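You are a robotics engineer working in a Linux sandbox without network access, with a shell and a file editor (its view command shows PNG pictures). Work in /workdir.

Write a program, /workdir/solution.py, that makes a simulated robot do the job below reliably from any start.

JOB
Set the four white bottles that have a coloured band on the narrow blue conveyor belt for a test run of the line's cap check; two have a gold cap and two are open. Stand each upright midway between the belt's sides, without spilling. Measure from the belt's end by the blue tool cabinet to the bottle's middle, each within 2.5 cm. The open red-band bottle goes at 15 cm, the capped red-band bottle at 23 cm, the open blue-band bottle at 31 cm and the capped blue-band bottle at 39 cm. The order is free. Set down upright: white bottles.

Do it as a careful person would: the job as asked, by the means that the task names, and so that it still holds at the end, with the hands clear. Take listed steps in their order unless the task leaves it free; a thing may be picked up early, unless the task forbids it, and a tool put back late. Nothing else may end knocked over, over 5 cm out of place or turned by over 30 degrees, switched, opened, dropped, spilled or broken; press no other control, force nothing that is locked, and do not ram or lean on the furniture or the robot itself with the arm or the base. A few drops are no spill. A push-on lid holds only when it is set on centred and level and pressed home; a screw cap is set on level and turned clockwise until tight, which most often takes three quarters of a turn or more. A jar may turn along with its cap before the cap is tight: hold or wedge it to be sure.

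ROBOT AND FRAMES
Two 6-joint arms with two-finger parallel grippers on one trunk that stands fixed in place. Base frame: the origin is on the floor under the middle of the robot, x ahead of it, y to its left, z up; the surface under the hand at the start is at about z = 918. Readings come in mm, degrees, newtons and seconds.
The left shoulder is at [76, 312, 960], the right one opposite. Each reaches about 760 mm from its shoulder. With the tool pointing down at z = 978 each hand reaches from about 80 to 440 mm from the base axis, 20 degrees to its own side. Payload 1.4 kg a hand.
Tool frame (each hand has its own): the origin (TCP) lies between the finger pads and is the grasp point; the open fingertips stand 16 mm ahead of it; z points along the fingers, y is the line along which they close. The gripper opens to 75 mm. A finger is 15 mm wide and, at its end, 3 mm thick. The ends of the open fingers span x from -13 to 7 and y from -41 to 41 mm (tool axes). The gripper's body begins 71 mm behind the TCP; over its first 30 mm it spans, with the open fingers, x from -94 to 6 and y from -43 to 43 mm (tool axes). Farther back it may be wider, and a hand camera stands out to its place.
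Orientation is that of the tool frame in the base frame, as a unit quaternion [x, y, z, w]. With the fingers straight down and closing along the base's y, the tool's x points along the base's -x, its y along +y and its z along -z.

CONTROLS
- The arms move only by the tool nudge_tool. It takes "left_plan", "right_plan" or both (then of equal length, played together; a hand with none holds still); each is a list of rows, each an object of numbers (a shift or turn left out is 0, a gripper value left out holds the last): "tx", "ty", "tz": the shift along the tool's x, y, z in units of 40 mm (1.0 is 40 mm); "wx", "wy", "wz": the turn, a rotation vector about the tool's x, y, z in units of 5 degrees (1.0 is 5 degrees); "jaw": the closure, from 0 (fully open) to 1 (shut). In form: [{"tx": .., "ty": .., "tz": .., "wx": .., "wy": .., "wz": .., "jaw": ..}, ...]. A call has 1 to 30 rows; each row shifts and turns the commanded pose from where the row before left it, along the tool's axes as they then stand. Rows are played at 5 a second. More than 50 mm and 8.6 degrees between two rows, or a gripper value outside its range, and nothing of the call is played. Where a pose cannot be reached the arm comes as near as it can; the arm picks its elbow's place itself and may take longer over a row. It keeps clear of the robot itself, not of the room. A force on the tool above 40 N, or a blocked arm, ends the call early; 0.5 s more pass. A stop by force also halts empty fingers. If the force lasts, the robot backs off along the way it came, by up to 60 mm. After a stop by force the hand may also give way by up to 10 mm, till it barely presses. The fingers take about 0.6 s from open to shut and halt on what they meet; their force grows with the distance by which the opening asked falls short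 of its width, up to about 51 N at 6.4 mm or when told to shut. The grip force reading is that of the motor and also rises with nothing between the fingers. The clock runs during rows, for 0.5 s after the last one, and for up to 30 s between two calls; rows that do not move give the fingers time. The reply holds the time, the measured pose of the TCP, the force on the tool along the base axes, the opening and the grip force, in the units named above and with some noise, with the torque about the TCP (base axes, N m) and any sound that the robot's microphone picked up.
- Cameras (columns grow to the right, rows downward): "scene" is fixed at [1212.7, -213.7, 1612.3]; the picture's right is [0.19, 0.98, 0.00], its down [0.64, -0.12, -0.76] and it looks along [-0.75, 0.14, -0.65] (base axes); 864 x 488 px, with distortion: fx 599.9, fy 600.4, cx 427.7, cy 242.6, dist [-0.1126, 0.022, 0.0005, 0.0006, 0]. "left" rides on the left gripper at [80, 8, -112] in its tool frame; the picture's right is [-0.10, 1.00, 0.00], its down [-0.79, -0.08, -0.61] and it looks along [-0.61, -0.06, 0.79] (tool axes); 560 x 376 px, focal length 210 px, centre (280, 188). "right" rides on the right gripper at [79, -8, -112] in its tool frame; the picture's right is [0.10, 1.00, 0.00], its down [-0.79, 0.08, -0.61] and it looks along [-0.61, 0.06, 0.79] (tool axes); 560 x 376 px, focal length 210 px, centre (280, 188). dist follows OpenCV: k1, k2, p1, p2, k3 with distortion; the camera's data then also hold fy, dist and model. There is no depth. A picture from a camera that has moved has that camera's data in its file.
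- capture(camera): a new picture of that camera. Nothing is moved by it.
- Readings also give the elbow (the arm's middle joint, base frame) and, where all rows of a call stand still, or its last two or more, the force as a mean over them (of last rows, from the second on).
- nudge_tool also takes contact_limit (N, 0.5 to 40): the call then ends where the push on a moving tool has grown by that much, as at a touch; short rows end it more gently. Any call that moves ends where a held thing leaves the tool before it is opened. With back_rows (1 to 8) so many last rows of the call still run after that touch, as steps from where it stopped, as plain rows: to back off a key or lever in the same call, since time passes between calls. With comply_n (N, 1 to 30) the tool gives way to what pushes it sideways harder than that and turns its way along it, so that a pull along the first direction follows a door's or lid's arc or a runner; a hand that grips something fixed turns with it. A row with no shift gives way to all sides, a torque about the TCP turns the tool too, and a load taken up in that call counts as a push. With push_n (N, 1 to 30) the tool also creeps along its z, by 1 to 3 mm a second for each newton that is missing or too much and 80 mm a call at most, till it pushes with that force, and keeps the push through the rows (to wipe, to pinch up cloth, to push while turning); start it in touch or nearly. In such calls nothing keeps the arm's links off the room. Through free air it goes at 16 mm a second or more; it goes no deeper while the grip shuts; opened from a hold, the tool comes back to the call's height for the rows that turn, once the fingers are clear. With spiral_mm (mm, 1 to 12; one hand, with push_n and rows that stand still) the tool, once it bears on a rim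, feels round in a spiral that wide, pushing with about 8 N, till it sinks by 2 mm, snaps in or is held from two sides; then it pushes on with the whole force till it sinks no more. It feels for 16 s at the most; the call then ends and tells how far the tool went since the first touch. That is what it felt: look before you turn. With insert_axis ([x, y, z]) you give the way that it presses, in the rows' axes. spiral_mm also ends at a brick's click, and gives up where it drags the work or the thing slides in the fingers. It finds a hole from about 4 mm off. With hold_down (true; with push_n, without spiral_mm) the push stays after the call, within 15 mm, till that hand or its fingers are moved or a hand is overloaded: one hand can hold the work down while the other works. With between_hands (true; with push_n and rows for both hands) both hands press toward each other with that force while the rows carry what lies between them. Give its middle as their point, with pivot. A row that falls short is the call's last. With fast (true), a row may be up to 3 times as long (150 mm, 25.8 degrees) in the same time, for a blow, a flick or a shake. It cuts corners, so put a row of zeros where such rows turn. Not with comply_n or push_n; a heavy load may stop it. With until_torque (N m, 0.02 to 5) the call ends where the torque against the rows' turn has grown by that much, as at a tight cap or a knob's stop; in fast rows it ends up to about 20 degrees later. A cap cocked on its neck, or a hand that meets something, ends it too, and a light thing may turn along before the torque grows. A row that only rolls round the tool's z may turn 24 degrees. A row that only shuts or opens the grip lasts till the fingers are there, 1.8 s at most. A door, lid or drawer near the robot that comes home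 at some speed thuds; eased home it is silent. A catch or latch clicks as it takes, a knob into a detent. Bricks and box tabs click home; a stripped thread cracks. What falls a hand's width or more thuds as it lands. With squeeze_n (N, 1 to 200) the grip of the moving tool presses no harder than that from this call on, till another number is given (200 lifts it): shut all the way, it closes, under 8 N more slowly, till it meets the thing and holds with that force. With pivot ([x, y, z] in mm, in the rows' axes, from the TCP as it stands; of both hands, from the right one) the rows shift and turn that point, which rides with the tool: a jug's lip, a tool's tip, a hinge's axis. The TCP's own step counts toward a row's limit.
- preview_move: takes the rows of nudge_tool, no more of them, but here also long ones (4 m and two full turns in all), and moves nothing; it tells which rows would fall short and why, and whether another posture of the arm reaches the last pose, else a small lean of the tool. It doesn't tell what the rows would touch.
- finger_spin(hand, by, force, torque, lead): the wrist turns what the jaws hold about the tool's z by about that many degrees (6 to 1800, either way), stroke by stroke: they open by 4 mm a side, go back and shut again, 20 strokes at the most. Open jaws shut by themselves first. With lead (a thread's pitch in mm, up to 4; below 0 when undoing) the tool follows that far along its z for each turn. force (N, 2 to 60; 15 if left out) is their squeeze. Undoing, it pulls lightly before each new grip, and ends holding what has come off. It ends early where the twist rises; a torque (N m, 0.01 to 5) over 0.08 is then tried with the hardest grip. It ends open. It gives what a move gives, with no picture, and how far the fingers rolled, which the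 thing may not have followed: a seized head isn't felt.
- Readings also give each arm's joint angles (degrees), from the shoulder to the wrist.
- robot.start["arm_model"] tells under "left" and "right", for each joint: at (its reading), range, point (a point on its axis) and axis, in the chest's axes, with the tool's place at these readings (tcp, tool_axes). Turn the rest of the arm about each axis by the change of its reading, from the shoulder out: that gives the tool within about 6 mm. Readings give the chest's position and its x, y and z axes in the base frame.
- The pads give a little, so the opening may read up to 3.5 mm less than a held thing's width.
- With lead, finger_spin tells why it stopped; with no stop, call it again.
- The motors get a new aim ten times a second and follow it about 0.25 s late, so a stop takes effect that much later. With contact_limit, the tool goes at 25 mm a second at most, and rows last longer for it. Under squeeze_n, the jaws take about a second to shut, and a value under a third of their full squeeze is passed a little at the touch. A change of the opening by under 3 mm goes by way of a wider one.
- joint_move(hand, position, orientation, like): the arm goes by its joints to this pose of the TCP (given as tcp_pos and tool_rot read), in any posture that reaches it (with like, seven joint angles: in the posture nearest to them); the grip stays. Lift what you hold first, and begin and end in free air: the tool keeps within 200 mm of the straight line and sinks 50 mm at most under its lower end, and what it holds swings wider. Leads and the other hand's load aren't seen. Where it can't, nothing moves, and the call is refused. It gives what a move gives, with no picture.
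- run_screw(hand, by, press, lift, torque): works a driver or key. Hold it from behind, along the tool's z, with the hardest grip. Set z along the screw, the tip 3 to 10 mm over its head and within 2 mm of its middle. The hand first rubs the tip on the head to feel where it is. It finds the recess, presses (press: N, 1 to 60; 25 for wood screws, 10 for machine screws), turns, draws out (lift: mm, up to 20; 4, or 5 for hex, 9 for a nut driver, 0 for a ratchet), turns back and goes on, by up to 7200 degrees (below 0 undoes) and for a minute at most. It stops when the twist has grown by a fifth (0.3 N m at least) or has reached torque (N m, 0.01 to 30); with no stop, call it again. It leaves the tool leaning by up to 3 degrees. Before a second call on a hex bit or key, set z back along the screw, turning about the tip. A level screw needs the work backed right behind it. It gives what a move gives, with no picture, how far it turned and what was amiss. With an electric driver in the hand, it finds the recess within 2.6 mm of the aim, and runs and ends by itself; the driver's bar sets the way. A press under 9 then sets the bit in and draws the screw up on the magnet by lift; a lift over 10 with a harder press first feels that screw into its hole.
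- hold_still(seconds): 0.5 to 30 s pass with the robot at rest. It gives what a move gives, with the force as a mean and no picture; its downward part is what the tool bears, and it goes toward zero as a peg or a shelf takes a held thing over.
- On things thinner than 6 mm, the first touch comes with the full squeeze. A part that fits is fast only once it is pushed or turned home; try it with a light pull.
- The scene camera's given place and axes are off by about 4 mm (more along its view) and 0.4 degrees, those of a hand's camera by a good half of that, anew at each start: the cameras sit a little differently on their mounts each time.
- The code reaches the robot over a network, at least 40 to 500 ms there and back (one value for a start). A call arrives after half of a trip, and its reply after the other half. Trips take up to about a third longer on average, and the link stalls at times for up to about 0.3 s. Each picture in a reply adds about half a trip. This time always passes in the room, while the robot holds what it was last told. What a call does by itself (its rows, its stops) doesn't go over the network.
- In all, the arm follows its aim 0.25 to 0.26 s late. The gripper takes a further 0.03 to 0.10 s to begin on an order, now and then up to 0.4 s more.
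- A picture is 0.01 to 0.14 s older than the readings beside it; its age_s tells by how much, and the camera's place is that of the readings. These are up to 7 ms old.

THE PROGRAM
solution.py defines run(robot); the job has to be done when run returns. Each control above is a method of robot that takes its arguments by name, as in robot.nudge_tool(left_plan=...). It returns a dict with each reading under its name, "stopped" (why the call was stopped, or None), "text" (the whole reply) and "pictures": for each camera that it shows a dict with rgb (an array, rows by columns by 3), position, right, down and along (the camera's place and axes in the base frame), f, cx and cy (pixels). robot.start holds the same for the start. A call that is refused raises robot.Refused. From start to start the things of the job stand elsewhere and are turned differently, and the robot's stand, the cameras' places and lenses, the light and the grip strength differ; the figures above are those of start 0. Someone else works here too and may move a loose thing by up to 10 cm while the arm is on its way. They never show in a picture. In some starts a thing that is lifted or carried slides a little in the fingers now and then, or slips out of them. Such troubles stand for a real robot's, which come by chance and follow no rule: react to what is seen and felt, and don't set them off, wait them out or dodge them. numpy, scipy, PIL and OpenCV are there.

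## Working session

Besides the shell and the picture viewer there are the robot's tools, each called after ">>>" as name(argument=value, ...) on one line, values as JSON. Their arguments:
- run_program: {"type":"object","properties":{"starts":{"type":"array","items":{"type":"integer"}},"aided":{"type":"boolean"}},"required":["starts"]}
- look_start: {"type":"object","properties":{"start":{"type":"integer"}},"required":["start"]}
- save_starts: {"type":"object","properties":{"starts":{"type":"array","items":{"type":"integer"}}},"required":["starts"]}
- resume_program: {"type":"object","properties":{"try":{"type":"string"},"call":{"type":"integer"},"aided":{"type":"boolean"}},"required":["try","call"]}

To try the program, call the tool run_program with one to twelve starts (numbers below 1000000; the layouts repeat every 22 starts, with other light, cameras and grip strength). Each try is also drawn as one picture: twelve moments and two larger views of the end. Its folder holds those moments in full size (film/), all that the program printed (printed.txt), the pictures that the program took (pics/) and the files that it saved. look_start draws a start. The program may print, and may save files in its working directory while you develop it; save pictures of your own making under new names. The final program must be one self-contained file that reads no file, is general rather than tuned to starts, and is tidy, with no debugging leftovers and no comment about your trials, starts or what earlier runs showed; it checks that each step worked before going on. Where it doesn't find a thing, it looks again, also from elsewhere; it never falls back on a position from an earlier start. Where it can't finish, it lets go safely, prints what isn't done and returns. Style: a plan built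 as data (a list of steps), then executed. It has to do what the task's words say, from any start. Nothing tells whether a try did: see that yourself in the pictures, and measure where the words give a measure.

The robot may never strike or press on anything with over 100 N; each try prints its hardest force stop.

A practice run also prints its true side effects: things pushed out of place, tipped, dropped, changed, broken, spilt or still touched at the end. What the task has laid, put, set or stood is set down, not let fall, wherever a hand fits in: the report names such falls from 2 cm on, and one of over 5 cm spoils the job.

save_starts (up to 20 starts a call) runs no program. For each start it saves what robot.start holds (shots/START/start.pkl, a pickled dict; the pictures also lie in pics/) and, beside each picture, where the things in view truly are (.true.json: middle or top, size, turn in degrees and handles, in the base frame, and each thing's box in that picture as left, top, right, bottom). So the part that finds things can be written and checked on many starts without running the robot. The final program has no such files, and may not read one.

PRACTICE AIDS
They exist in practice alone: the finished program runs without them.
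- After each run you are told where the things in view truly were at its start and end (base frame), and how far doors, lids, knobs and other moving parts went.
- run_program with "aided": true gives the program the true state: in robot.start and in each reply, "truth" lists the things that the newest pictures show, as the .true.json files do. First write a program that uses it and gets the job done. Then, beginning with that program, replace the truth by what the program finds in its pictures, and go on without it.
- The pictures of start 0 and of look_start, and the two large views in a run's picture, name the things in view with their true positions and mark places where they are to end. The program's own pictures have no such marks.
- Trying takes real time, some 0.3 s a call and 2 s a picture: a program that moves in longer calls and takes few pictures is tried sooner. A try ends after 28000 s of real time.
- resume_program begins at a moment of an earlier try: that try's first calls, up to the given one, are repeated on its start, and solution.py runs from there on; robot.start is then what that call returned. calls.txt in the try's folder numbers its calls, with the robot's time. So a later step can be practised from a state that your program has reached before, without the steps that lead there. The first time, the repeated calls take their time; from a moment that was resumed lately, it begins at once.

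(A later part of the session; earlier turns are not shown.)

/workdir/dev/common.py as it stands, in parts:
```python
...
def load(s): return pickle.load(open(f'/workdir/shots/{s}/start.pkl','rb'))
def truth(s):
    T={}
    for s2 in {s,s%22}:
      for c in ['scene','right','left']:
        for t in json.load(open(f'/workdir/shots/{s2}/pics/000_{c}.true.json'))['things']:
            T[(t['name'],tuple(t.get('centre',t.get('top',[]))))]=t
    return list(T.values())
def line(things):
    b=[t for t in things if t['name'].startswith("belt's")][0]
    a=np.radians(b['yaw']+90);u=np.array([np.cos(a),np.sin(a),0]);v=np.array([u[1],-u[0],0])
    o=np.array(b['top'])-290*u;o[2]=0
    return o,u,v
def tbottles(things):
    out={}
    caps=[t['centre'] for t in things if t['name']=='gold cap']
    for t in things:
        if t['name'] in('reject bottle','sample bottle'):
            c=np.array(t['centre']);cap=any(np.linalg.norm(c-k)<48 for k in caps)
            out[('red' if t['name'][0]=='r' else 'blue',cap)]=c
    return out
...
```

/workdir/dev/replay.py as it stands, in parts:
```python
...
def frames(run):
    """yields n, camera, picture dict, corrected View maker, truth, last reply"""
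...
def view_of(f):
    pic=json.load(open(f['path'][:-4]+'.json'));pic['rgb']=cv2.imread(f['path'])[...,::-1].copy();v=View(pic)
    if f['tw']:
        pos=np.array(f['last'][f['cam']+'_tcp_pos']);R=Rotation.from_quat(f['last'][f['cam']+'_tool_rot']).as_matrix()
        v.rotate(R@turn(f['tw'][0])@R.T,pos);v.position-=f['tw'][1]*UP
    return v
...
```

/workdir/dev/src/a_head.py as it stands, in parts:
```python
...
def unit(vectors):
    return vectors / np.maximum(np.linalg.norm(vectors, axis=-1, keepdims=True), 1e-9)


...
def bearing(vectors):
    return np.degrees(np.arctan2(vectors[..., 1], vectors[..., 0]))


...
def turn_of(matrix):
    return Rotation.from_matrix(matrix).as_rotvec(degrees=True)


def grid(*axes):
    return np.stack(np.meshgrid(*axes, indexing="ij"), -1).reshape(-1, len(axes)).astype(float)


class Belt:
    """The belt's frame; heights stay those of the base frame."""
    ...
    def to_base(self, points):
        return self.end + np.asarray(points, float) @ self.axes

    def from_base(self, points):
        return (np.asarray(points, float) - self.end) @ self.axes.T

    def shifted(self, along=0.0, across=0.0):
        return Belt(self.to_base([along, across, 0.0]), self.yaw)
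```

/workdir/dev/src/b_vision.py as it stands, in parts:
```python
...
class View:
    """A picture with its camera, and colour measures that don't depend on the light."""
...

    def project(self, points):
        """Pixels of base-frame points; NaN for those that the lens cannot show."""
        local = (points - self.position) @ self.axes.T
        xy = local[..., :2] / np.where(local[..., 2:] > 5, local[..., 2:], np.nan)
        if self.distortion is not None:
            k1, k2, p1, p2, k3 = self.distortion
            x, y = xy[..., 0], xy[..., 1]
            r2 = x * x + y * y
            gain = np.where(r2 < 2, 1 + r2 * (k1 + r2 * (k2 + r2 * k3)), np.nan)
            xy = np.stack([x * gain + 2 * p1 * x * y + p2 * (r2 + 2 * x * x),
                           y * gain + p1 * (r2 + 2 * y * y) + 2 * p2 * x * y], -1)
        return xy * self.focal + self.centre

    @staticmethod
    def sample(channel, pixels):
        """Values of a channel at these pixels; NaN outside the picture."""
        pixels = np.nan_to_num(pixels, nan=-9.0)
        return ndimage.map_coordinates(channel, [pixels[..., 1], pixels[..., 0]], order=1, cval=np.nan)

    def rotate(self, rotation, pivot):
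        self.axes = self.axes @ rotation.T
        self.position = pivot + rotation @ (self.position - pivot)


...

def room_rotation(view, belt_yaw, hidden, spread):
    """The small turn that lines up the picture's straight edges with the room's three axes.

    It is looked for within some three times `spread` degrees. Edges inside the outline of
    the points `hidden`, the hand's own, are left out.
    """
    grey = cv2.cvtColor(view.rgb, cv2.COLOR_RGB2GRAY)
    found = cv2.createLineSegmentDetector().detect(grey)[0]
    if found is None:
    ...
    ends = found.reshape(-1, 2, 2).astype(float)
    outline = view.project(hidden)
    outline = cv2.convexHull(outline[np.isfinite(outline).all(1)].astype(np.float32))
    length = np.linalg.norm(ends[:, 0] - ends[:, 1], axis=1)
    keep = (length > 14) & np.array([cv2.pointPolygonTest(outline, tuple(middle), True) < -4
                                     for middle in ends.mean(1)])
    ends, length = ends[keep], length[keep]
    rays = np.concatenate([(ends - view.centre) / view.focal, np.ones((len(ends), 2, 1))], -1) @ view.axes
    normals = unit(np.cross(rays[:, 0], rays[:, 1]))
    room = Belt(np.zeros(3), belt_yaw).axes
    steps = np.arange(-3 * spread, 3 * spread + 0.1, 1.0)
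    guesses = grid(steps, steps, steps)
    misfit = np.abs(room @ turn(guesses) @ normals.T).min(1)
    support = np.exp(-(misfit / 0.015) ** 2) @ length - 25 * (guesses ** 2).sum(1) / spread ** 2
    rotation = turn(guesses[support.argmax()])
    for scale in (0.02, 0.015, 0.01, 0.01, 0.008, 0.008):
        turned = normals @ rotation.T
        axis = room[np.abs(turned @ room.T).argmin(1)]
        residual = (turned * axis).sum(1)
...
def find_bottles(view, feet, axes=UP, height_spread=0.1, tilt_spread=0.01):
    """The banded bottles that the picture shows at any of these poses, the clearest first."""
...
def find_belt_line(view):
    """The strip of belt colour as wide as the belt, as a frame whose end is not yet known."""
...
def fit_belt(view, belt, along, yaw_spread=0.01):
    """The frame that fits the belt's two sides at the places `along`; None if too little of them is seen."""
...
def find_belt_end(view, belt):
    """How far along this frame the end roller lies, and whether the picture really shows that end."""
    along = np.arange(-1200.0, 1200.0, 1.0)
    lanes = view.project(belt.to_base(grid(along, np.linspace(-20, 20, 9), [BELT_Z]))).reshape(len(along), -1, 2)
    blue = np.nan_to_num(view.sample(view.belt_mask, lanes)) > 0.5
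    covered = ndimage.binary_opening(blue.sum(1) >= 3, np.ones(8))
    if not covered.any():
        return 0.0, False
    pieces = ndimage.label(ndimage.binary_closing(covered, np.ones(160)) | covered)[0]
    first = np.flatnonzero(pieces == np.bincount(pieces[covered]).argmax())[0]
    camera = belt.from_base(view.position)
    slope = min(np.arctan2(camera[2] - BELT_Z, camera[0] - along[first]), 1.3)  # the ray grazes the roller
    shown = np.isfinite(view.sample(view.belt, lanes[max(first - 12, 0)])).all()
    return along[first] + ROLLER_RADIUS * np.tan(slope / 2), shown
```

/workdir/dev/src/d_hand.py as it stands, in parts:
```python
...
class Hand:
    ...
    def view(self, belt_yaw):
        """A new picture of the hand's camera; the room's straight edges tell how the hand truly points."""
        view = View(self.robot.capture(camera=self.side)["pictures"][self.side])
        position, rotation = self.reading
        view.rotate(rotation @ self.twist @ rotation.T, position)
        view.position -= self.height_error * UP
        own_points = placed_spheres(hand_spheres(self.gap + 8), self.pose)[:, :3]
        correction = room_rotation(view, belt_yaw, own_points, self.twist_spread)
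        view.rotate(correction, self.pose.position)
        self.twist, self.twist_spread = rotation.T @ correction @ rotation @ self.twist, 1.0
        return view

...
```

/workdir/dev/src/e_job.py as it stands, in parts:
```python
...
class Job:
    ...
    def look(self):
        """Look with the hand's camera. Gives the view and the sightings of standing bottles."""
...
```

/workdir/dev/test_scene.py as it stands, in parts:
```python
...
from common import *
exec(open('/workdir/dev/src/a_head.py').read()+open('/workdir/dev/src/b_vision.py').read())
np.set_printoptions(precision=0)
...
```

View /workdir/dev/v.png

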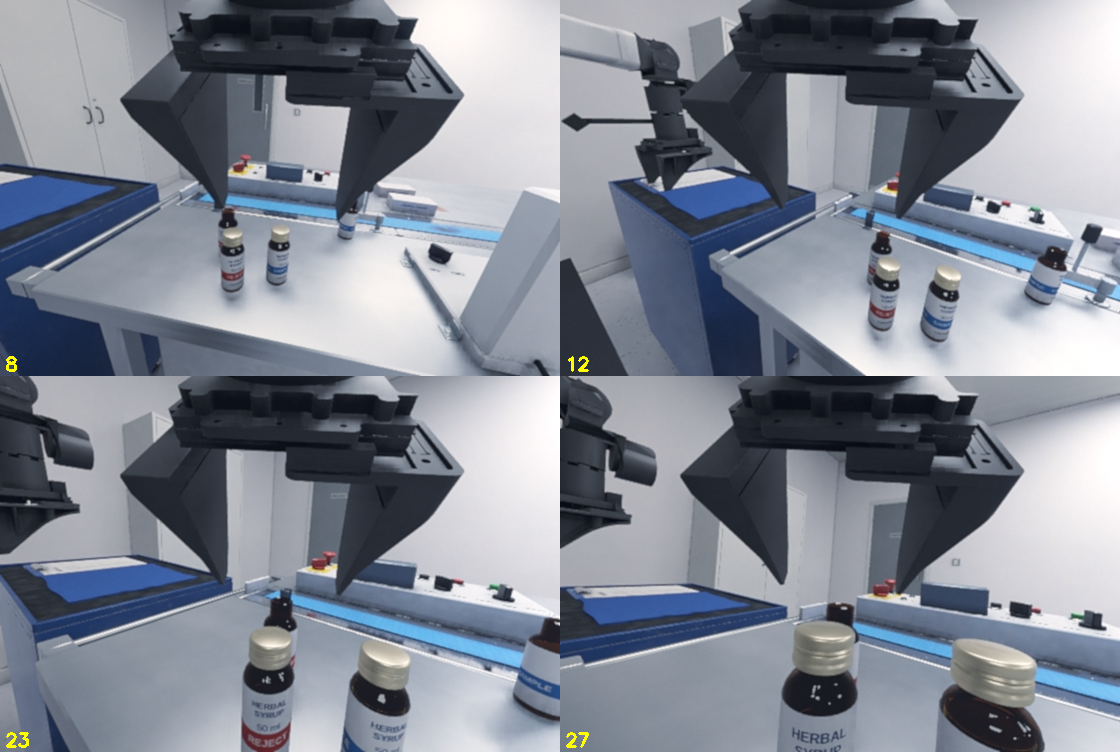

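```bash
cd /workdir; cat > dev/eval_scene.py <<'E'
import sys;sys.path.insert(0,'/workdir/dev')
from replay import *
np.set_printoptions(precision=1)
def scene_belt(view):
    l=find_belt_line(view);fit=fit_belt(view,l.shifted(find_belt_end(view,l)[0]),np.arange(0,900,8),yaw_spread=1)
    a,shown=find_belt_end(view,fit);return fit.shifted(a),shown
def sight(view,b):
    P=b.to_base(grid(np.arange(-80,660,3),np.arange(-30,420,3),[0]));P[:,2]=np.where(np.abs(b.from_base(P)[:,1])<28,920,918)
    return find_bottles(view,P)
if __name__=='__main__':
  if sys.argv[1]=='starts':
    A=[]
    for s in range(40):
        d=load(s);T=truth(s);o,u,v=line(T);tb=Belt(o,bearing(u));view=View(d['pictures']['scene']);b,shown=scene_belt(view)
        C=np.array([tb.from_base(c) for c in tbottles(T).values()]);E=[]
        for g in sight(view,b):
            p=b.from_base(g.foot);e=min((p-c for c in C),key=lambda e:np.hypot(*e[:2]));E.append(e[:2])
        A+=E;print(s,shown,len(E),'abs end',tb.from_base(b.end)[:2],'yaw %.2f'%(b.yaw-tb.yaw),'rel',np.mean(E,0),np.abs(E).max(0))
    print(np.mean(A,0),np.std(A,0))
  else:
    for run in sys.argv[1:]:
        s=int(run.split('start')[1]);o,u,v=line(truth(s%22));tb=Belt(o,bearing(u));F=frames(run);b=None;on=[];off=[];miss=0;tot=0
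        for n,f in F.items():
            if f['cam']!='scene': continue
            view=view_of(f);b=b or scene_belt(view)[0]
            C=[tb.from_base(t['centre']) for t in f['truth'] if t['name'] in('reject bottle','sample bottle')]
            G=[g for g in sight(view,b)]
            for c in C:
                if c[2]>968: continue
                e=min([(b.from_base(g.foot)-c)[:2] for g in G]+[np.array([99,99])],key=lambda e:np.hypot(*e))
                if abs(c[1])<20: tot+=1;miss+=e[0]>20
                if np.hypot(*e)<20: (on if abs(c[1])<20 else off).append(e)
        on=np.array(on).reshape(-1,2);print(run,'belt',tot,'missed',miss,on.mean(0),on.std(0),np.abs(on).max(0,initial=0),'table',np.mean(off,0),np.std(off,0),np.abs(off).max(0))
E
python dev/eval_scene.py starts; python dev/eval_scene.py 006_start0 007_start1 007_start2 007_start6 008_start4 008_start19 008_start5 008_start8 008_start13 2>/dev/null
```

```text
0 True 4 abs end [-2.7 -5.3] yaw -0.31 rel [0.6 2. ] [0.8 2.6]
1 True 4 abs end [4.4 2. ] yaw 0.06 rel [-0.6 -2.3] [0.8 2.3]
2 True 4 abs end [0.5 6. ] yaw 0.26 rel [3.3 3.5] [5.9 4.9]
3 True 3 abs end [0.7 0.1] yaw -0.06 rel [-0.6 -0.2] [0.7 0.4]
4 True 4 abs end [-11.3  -4.4] yaw -0.01 rel [ 3.3 -0.3] [3.5 0.7]
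5 True 4 abs end [-5.2 -1.4] yaw 0.03 rel [6.1 1.1] [8.2 1.5]
6 True 4 abs end [-2.  -3.4] yaw 0.05 rel [ 2. -0.] [2.4 0.6]
7 True 4 abs end [-1.6  4.7] yaw -0.17 rel [-1.4 -1.3] [2.6 1.6]
8 True 3 abs end [-4.6  5.8] yaw 0.02 rel [ 3.5 -2.7] [4.6 3.3]
9 True 4 abs end [-7.5  0.5] yaw 0.35 rel [ 1.7 -2.1] [3.3 2.4]
10 True 4 abs end [0.5 3.6] yaw 0.46 rel [-3.6 -2.7] [4.9 3.6]
11 True 4 abs end [13.5  2.7] yaw 0.08 rel [-2.1 -0.3] [3.  0.8]
12 True 5 abs end [ 1.9 -0.3] yaw 0.60 rel [ 0.8 11.2] [ 2.1 51.8]
13 True 4 abs end [-11.2  -0.8] yaw 0.06 rel [6.9 2.2] [8.6 2.7]
14 True 4 abs end [-12.6  -0.8] yaw -0.26 rel [-3.8 -2.3] [6.5 2.7]
15 True 4 abs end [-7.6 -2.8] yaw 0.26 rel [-2.  -1.1] [3.3 1.7]
16 True 4 abs end [  1.3 -13.2] yaw 0.54 rel [-2.8 -3. ] [5.  5.1]
17 True 4 abs end [-2.6 -1.9] yaw -0.00 rel [ 4.8 -0.5] [5.  0.7]
18 True 4 abs end [-38.6  -1.4] yaw -0.03 rel [8.3 4. ] [14.   5.1]
19 True 4 abs end [-3.9  3.1] yaw 0.31 rel [5.7 2.4] [6.1 2.8]
20 True 4 abs end [-3.6 -2.2] yaw 0.04 rel [ 2.1 -1.4] [3.5 2.1]
21 True 4 abs end [-7.6  1.4] yaw -0.05 rel [-1.2 -1.4] [2.  1.7]
22 True 4 abs end [-10.6 -11.8] yaw 0.02 rel [ 0.5 -2.2] [2.1 3.3]
23 True 4 abs end [-11.6  -7.2] yaw 0.31 rel [ 4.7 -0.4] [5.6 0.5]
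24 False 4 abs end [-13.6  -4.8] yaw -0.07 rel [3.7 0.6] [4.  0.7]
25 True 4 abs end [-2.6  1.4] yaw -0.14 rel [ 0.8 -0.4] [1.1 0.6]
26 True 4 abs end [-10.6  -1.7] yaw -0.16 rel [2.9 4.3] [4.1 5.7]
27 True 5 abs end [-5.2  0.8] yaw 0.25 rel [12. 10.] [44.7 43.5]
28 True 4 abs end [ 6.4 11.3] yaw 0.12 rel [4.1 1.7] [4.8 2. ]
29 False 4 abs end [-10.6  -1.6] yaw -0.29 rel [-1.7 -2.9] [3.1 4.1]
30 True 3 abs end [-4.3  5.5] yaw 0.11 rel [3.8 1.3] [3.9 1.5]
31 True 5 abs end [-4.6  2.5] yaw -0.41 rel [12.6 10.2] [45.9 47.6]
32 True 4 abs end [-3.6  3.9] yaw 0.11 rel [-0.8 -0.8] [1.1 1. ]
33 True 4 abs end [13.   0.8] yaw 0.08 rel [-1.9 -2.5] [3.8 2.8]
34 True 4 abs end [-1.5  0.7] yaw 0.10 rel [ 2.8 -0.1] [2.8 0.3]
35 False 4 abs end [ -4.2 -11.6] yaw 0.12 rel [0.  1.4] [0.8 1.5]
36 True 4 abs end [-0.6  1.9] yaw 0.08 rel [-2.9 -2.2] [3.9 2.6]
37 True 3 abs end [ 1.4 -3.5] yaw -0.21 rel [3.7 1.7] [4.8 2. ]
38 True 4 abs end [-0.6 -3.6] yaw 0.03 rel [ 2.2 -1.6] [3.1 2.9]
39 True 4 abs end [-0.6 -0.7] yaw 0.29 rel [ 2.5 -0.3] [2.7 0.4]
[2.1 0.8] [5.8 6.8]
006_start0 belt 36 missed 0 [0.3 0.9] [0.2 0.1] [0.7 1.1] table [0.6 2. ] [0.2 0.5] [0.8 2.6]
007_start1 belt 22 missed 0 [-1.6 -2.5] [0.2 0.2] [2.  2.7] table [-0.6 -2.3] [0.1 0. ] [0.8 2.3]
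007_start2 belt 22 missed 0 [ 4.  -0.2] [1.1 0.5] [5.3 0.7] table [3.6 3.2] [2.1 0.9] [5.9 4.9]
007_start6 belt 22 missed 4 [1.3 1.3] [0.3 0.2] [1.8 1.5] table [1.9 0.1] [0.3 0.4] [2.4 0.6]
008_start4 belt 22 missed 7 [3.6 0.4] [0.1 0.1] [3.7 0.5] table [ 3.3 -0.3] [0.2 0.3] [3.5 0.7]
008_start19 belt 28 missed 0 [3.4 0.6] [0.3 0.3] [4.1 1.1] table [4.8 2.3] [0.2 0.3] [5.1 2.9]
008_start5 belt 53 missed 3 [ 4.3 -0.1] [0.7 0.3] [5.8 0.6] table [5.5 1. ] [1.4 0.2] [7.2 1.6]
008_start8 belt 22 missed 0 [ 1.3 -1.4] [0.7 0.2] [1.8 1.7] table [ 1.  -2.6] [1.  0.5] [2.6 3.4]
008_start13 belt 22 missed 0 [5.6 0.2] [1.2 0.1] [7.9 0.3] table [7.2 2.1] [1.5 0.5] [8.6 2.7]
```

```bash
cd /workdir; cat > dev/t6.py <<'E'
import sys;sys.path.insert(0,'/workdir/dev')
from eval_scene import *
ims=[]
for s in range(40):
    d=load(s);T=truth(s);o,u,v=line(T);tb=Belt(o,bearing(u));view=View(d['pictures']['scene'])
    p=view.project(tb.to_base([[-20,0,920],[390,0,950]]));print(s,p.ravel().round(),view.position.round(),end=' | ' if s%2==0 else '\n')
    if s in(24,29,35,18):
        im=view.rgb[...,::-1].copy();cv2.circle(im,tuple(p[0].astype(int)),3,(0,255,0),1);cv2.putText(im,str(s),(5,20),0,.7,(0,0,255),2);ims.append(cv2.resize(im,(648,366)))
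cv2.imwrite('dev/v.png',np.vstack([np.hstack(ims[:2]),np.hstack(ims[2:])]))
E
python dev/t6.py
```

```text
0 [579. 340. 301. 368.] [1213. -214. 1612.] | 1 [489. 427. 203. 375.] [1256.  128. 1535.]
2 [516. 463. 308. 294.] [ 941.  124. 1707.] | 3 [435. 151. 571. 222.] [ -40. -638. 1699.]
4 [576. 205. 538. 328.] [ 734. -592. 1779.] | 5 [386. 443. 324. 259.] [1182. -135. 1772.]
6 [557. 188. 517. 357.] [ 236. -964. 1613.] | 7 [486. 443. 313. 275.] [ 990.  260. 1780.]
8 [213. 391. 334. 253.] [   9. 1122. 1846.] | 9 [409. 461. 319. 263.] [ 839.  539. 1603.]
10 [565. 420. 310. 320.] [1015.  -14. 1773.] | 11 [628. 260. 457. 353.] [1096. -229. 1775.]
12 [540. 342. 270. 371.] [1214. -259. 1669.] | 13 [609. 222. 528. 340.] [1262.  193. 1621.]
14 [307. 433. 313. 243.] [ 538.  608. 1791.] | 15 [577. 437. 305. 328.] [1104.   40. 1553.]
16 [462. 382. 345. 271.] [1247.  674. 1878.] | 17 [295. 402. 342. 235.] [ 379.  555. 1866.]
18 [479. 229. 503. 309.] [ 457. -730. 1742.] | 19 [388. 406. 276. 279.] [1107.  732. 1834.]
20 [412. 468. 325. 245.] [ 768.  387. 1764.] | 21 [485. 449. 314. 295.] [ 984.  172. 1883.]
22 [484. 446. 317. 286.] [1031.  361. 1768.] | 23 [276. 421. 190. 271.] [ 837.  730. 1579.]
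24 [408. 467. 312. 260.] [ 835.  470. 1523.] | 25 [407. 448. 333. 246.] [ 779.  363. 1820.]
26 [729. 272. 594. 343.] [1105. -516. 1562.] | 27 [430. 441. 319. 271.] [1282. -268. 1666.]
28 [475. 409. 345. 272.] [1426. -359. 1887.] | 29 [496. 471. 294. 282.] [ 989.  273. 1582.]
30 [725. 251. 642. 311.] [1058. -606. 1597.] | 31 [405. 441. 216. 288.] [1019.  447. 1545.]
32 [529. 434. 306. 288.] [1034.  140. 1731.] | 33 [573. 210. 548. 327.] [ 692. -645. 1751.]
34 [454. 439. 325. 271.] [ 950.  309. 1875.] | 35 [491. 478. 346. 293.] [ 491.  866. 1797.]
36 [557. 432. 316. 337.] [1107.   80. 1716.] | 37 [252. 454. 312. 259.] [ 435.  561. 1553.]
38 [405. 368. 245. 295.] [1395.  538. 1819.] | 39 [316. 412. 326. 242.] [ 524.  602. 1834.]
```

View /workdir/dev/v.png

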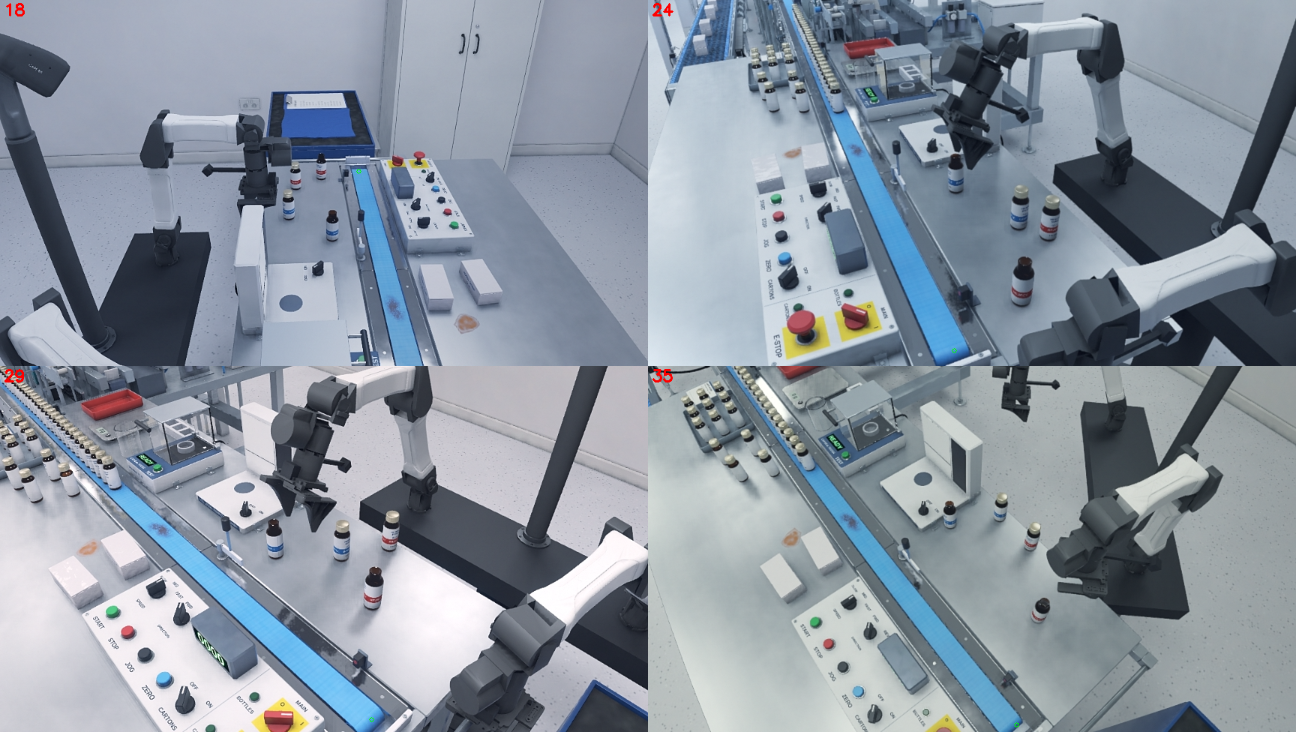

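```bash
cd /workdir; python - <<'E'
p='dev/src/a_head.py'
p='dev/src/a_head.py';s=open(p).read()
E
grep -n "class View" dev/src/*.py; python - <<'E'
p='/workdir/dev/src/b_vision.py';s=open(p).read()
old=s[s.index("    def project(self, points):"):s.index("    @staticmethod")]
new='''    def distort(self, xy):
        k1, k2, p1, p2, k3 = self.distortion
        x, y = xy[..., 0], xy[..., 1]
        r2 = x * x + y * y
        gain = np.where(r2 < 9, 1 + r2 * (k1 + r2 * (k2 + r2 * k3)), np.nan)
        return np.stack([x * gain + 2 * p1 * x * y + p2 * (r2 + 2 * x * x),
                         y * gain + p1 * (r2 + 2 * y * y) + 2 * p2 * x * y], -1)

    def project(self, points):
        """Pixels of base-frame points; NaN for those that the lens cannot show."""
        local = (points - self.position) @ self.axes.T
        xy = local[..., :2] / np.where(local[..., 2:] > 5, local[..., 2:], np.nan)
        if self.distortion is not None:
            k1, k2, p1, p2, k3 = self.distortion
            x, y = xy[..., 0], xy[..., 1]
            r2 = x * x + y * y
            gain = np.where(r2 < 2, 1 + r2 * (k1 + r2 * (k2 + r2 * k3)), np.nan)
            xy = np.stack([x * gain + 2 * p1 * x * y + p2 * (r2 + 2 * x * x),
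                           y * gain + p1 * (r2 + 2 * y * y) + 2 * p2 * x * y], -1)
        return xy * self.focal + self.centre

'''
new=old+'''    def rays(self, pixels):
        """Base-frame directions in which these pixels look."""
        xy = (pixels - self.centre) / self.focal
        if self.distortion is not None:
            xy = cv2.undistortPoints(xy.reshape(-1, 1, 2), np.eye(3), np.array(self.distortion)).reshape(xy.shape)
        return np.concatenate([xy, np.ones_like(xy[..., :1])], -1) @ self.axes

'''
s=s.replace(old,new)
old=s[s.index("def room_rotation("):s.index("    normals = unit(np.cross(rays[:, 0], rays[:, 1]))")]
new='''def room_rotation(view, belt_yaw, spread, hidden=None):
    """The small turn that lines up the picture's straight edges with the room's three axes.

    It is looked for within some three times `spread` degrees. Edges inside the outline of
    the points `hidden`, a hand's own, are left out.
    """
    found = cv2.createLineSegmentDetector().detect(cv2.cvtColor(view.rgb, cv2.COLOR_RGB2GRAY))[0]
    if found is None:
        return np.eye(3)
    ends = found.reshape(-1, 2, 2).astype(float)
    length = np.linalg.norm(ends[:, 0] - ends[:, 1], axis=1)
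    keep = length > 14
    if hidden is not None:
        outline = view.project(hidden)
        outline = cv2.convexHull(outline[np.isfinite(outline).all(1)].astype(np.float32))
        keep &= [cv2.pointPolygonTest(outline, tuple(middle), True) < -4 for middle in ends.mean(1)]
    rays, length = view.rays(ends[keep]), length[keep]
'''
s=s.replace(old,new)
s=s.replace("steps = np.arange(-3 * spread, 3 * spread + 0.1, 1.0)","steps = np.arange(-np.floor(3 * spread), 3 * spread + 0.1, 1.0)")
s=s.replace("lanes[max(first - 12, 0)]","lanes[max(first - 5, 0)]")
open(p,'w').write(s)
p='/workdir/dev/src/d_hand.py';s=open(p).read()
s=s.replace("room_rotation(view, belt_yaw, own_points, self.twist_spread)","room_rotation(view, belt_yaw, self.twist_spread, own_points)")
open(p,'w').write(s)
p='/workdir/dev/eval_scene.py';s=open(p).read()
s=s.replace("b,shown=scene_belt(view)\n","b,shown=scene_belt(view);R=room_rotation(view,b.yaw,.5);view.rotate(R,view.position);b,shown=scene_belt(view)\n")
s=s.replace("E.append(e[:2])","E+=[e[:2]]*int(np.hypot(*e[:2])<30)").replace("print(s,shown,len(E),","print(s,shown,len(E),np.round(turn_of(R)*100),'cam',tb.from_base(view.position)[:2].round(-1),")
open(p,'w').write(s)
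E
python dev/eval_scene.py starts
```

```text
dev/src/b_vision.py:4:class View:
0 True 4 [  7. -25.  -4.] cam [ 310. -530.] abs end [ -2.7 -10. ] yaw -0.30 rel [-0.8  0.2] [1.4 0.5]
1 True 4 [ 10.  -4. -15.] cam [ -30. -580.] abs end [1.4 1.3] yaw 0.01 rel [-1.3 -3. ] [1.7 3.1]
2 True 4 [-17. -37.   8.] cam [ -70. -260.] abs end [3.5 0.3] yaw 0.28 rel [2.4 2.7] [4.8 3.5]
3 True 3 [-3.  5. -1.] cam [640. 720.] abs end [1.8 1.5] yaw -0.05 rel [-1.  -0.6] [1.1 0.8]
4 True 4 [-20.  -2.  -2.] cam [1090.  -50.] abs end [-3.3 -5.4] yaw -0.04 rel [ 1.2 -1.3] [2.  1.8]
5 True 4 [ 16. -23.  -3.] cam [-490. -100.] abs end [-10.2  -2.2] yaw 0.03 rel [ 3.6 -0.1] [4.  0.5]
6 True 4 [14. 14.  3.] cam [860. -20.] abs end [-2.  -0.5] yaw 0.08 rel [1.2 0.2] [1.4 0.5]
7 True 4 [-14. -20.   6.] cam [-210. -310.] abs end [0.4 1.3] yaw -0.16 rel [-1.2 -1.6] [2.2 2.4]
8 True 3 [  1. -12.   6.] cam [-420.  670.] abs end [-5.6  2.6] yaw 0.07 rel [ 4.2 -2.1] [5.2 2.7]
9 True 4 [-20.   1.   8.] cam [-440. -160.] abs end [-4.5  0.3] yaw 0.38 rel [ 3.7 -1.3] [4.  1.4]
10 True 4 [-60.   0.  26.] cam [  60. -330.] abs end [11.5  3.7] yaw 0.49 rel [-3.1 -2.1] [3.8 2.9]
11 True 4 [ 23. -25.  -6.] cam [ 730. -420.] abs end [ 8.4 -1.2] yaw 0.14 rel [-0.8 -1.1] [1.5 1.3]
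12 True 4 [-26.  -8.  27.] cam [ 260. -530.] abs end [ 8.1 -1.5] yaw 0.69 rel [0.8 0.6] [1.  0.9]
13 True 4 [-25. -15.   5.] cam [1010. -200.] abs end [-1.1 -0.3] yaw 0.04 rel [3.3 1.1] [3.7 1.4]
14 True 4 [-38.  16. -15.] cam [-510.  140.] abs end [-4.6  2.4] yaw -0.35 rel [-0.7 -0.7] [1.5 0.8]
15 True 4 [-36.  20.  29.] cam [  10. -420.] abs end [-1.5  0.4] yaw 0.31 rel [0.1 0.8] [0.5 0.9]
16 True 4 [-14.  30.  10.] cam [-570. -570.] abs end [ 6.4 -6.8] yaw 0.57 rel [ 1.2 -0.9] [2.4 1.6]
17 True 4 [ 0.  1. -3.] cam [-560.  300.] abs end [-1.6 -1.4] yaw -0.04 rel [ 3.9 -0.5] [4.1 0.7]
18 True 4 [-36. -12. -10.] cam [1430.  220.] abs end [-17.5  -3.3] yaw -0.03 rel [4.1 2.4] [6.1 2.9]
19 True 4 [-10. -24.   8.] cam [-580. -380.] abs end [-2.  -1.8] yaw 0.34 rel [4.8 1.6] [5.2 1.8]
20 True 4 [-9. -8.  2.] cam [-290.  -90.] abs end [-2.6 -3.5] yaw 0.05 rel [ 2.6 -1.3] [3.9 1.9]
21 True 4 [-8.  3.  2.] cam [-170. -300.] abs end [-5.6  1.9] yaw -0.06 rel [-1.2 -1.1] [1.6 1.3]
22 True 4 [-20.  60.  13.] cam [-260. -350.] abs end [-5.6 -1.8] yaw 0.07 rel [4.9 0.7] [5.6 1.2]
23 True 4 [-18. -24.   6.] cam [-630. -160.] abs end [ -8.6 -10.4] yaw 0.34 rel [ 5.5 -0. ] [5.8 0.2]
24 True 4 [-12.  19.   9.] cam [-420. -150.] abs end [-10.6  -3.1] yaw -0.01 rel [5.  1.6] [6.1 2. ]
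25 True 4 [ -3. -14.  -2.] cam [-360. -100.] abs end [-1.6 -0.6] yaw -0.16 rel [-0.1 -0.5] [0.4 0.7]
26 True 4 [  6. -23.  -2.] cam [1020. -430.] abs end [-10.6  -5. ] yaw -0.14 rel [4.4 2.8] [5.2 3.6]
27 True 4 [-15. -13.   6.] cam [-470. -270.] abs end [-5.2 -2.5] yaw 0.31 rel [2.8 0.9] [3.7 1.7]
28 True 4 [ -5. -35.  -9.] cam [-400. -430.] abs end [0.5 5.4] yaw 0.13 rel [ 0.9 -0.5] [1.5 1.2]
29 False 4 [-30.  17.  17.] cam [-220. -310.] abs end [-5.6  0.6] yaw -0.26 rel [ 1.4 -1.1] [1.7 1.4]
30 True 3 [ 13.  -9. -14.] cam [1310. -380.] abs end [-11.4   2.7] yaw 0.05 rel [6.  1.7] [6.9 2.1]
31 True 4 [11. 12. -0.] cam [-350. -340.] abs end [-5.6  3.9] yaw -0.36 rel [4. 1.] [4.4 1.4]
32 True 4 [-12.  -3.  10.] cam [ -90. -350.] abs end [-0.6  3.3] yaw 0.15 rel [-1.1 -0.8] [1.3 1. ]
33 True 4 [24. -7.  1.] cam [1140.  -10.] abs end [3.  0.1] yaw 0.10 rel [ 1.1 -1.2] [2.  1.4]
34 True 4 [  9. -11.  -3.] cam [-310. -270.] abs end [-3.5 -1.1] yaw 0.10 rel [ 1.9 -0.7] [2.3 1.2]
35 False 4 [-42.  11.  -3.] cam [ -10. -130.] abs end [-1.2 -5.8] yaw 0.06 rel [2.  2.7] [3.4 3.5]
36 True 4 [-7. -3.  9.] cam [  20. -430.] abs end [1.4 1.4] yaw 0.14 rel [-3.1 -2.3] [4.  2.7]
37 True 3 [17. 23.  1.] cam [-510.  240.] abs end [-2.6  0. ] yaw -0.27 rel [3.2 0.4] [3.3 0.5]
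38 True 4 [ 18.  19. -11.] cam [-440. -710.] abs end [-4.5  1. ] yaw 0.05 rel [ 2.3 -0.9] [3.4 1.7]
39 True 4 [24. -8.  0.] cam [-600.  160.] abs end [-6.6 -1.5] yaw 0.26 rel [ 1.8 -1.1] [2.6 1.5]
[ 1.7 -0.1] [2.4 1.5]
```

```bash
cd /workdir; for r in runs/006_start0 runs/007_start{1,2,6} runs/008_start{4,19,5,8,13}; do echo -n "$r: "; grep -E "^== approach|^shut" $r/trace.txt | sed -E 's/== approach (..) \(([0-9.]+), ([-0-9.]+)\) \[[^]]* ([0-9.]+) *\] \[.*/\1 h\2 d\3 p\4/' | tr '\n' ' '; echo; done; grep -n "== approach" runs/008_start19/trace.txt
```

```text
runs/006_start0: ro h59.0 d2.0 p27.5 shut gap 32.8 bc h59.0 d2.0 p32.5 shut gap 34.5 bc h59.0 d2.0 p32.5 shut gap 34.7 rc h50.0 d3.0 p35. shut gap 34.2 bo h85.0 d0.0 p25. shut gap 22.5 ro h85.0 d0.0 p17.5 shut gap 21.8 
runs/007_start1: bc h59.0 d2.0 p30. shut gap 34.5 rc h50.0 d3.0 p32.5 shut gap 34.3 ro h85.0 d0.0 p17.5 shut gap 22.3 bo h59.0 d2.0 p30. shut gap 33.1 
runs/007_start2: rc h50.0 d3.0 p37.5 shut gap 33.9 bc h59.0 d2.0 p32.5 shut gap 33.2 ro h59.0 d2.0 p27.5 shut gap 33.4 bo h50.0 d3.0 p35. shut gap 33.9 
runs/007_start6: bc h50.0 d3.0 p37.5 shut gap 33.2 rc h50.0 d3.0 p35. shut gap 33.1 ro h85.0 d0.0 p17.5 shut gap 22.4 bo h50.0 d3.0 p32.5 shut gap 32.8 
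runs/008_start4: rc h50.0 d3.0 p40. shut gap 33.6 ro h50.0 d3.0 p32.5 shut gap 33.6 bc h59.0 d2.0 p27.5 shut gap 33.1 bo h50.0 d3.0 p32.5 shut gap 33.5 
runs/008_start19: ro h85.0 d-5.0 p10. shut gap 21.7 rc h85.0 d-5.0 p15. shut gap 27.3 bc h85.0 d0.0 p15. shut gap 26.7 bc h85.0 d-5.0 p15. shut gap 27.0 bo h85.0 d0.0 p17.5 shut gap 21.9 
runs/008_start5: bc h59.0 d2.0 p30. shut gap 33.5 ro h50.0 d3.0 p37.5 shut gap 33.3 rc h50.0 d3.0 p42.5 shut gap 33.5 bo h59.0 d2.0 p37.5 shut gap 32.8 bc h85.0 d-5.0 p45. shut gap 33.3 bc h85.0 d0.0 p40. shut gap 26.2 
runs/008_start8: ro h59.0 d2.0 p27.5 shut gap 33.2 rc h50.0 d3.0 p32.5 shut gap 34.5 bc h59.0 d2.0 p32.5 shut gap 34.4 bo h85.0 d0.0 p27.5 shut gap 22.3 
runs/008_start13: rc h50.0 d3.0 p42.5 shut gap 33.1 ro h50.0 d3.0 p35. shut gap 34.1 bc h59.0 d2.0 p35. shut gap 34.3 bo h85.0 d0.0 p27.5 shut gap 22.2 
29:== approach ro (85.0, -5.0) [ 482.5   12.9 1003.    36.5   10. ] [ 731.3   -7.5 1005.    23.5   10. ] [160.  -0. 920.]
102:== approach rc (85.0, -5.0) [ 384.9 -154.2 1003.    -6.2   15. ] [ 731.5  -74.1 1005.    18.6   15. ] [227.   0. 920.]
185:== approach bc (85.0, 0.0) [ 440.5 -221.8 1003.    11.6   15. ] [ 737.1 -232.5 1005.   -24.3   15. ] [387.   0. 920.]
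243:== approach bc (85.0, -5.0) [ 436.9 -221.8 1003.    11.7   15. ] [ 735.4 -225.3 1005.   -23.9   15. ] [387.   0. 920.]
326:== approach bo (85.0, 0.0) [ 496.4 -312.4 1003.   -41.6   17.5] [ 739.5 -147.3 1005.     6.7   17.5] [307.   0. 920.]
```

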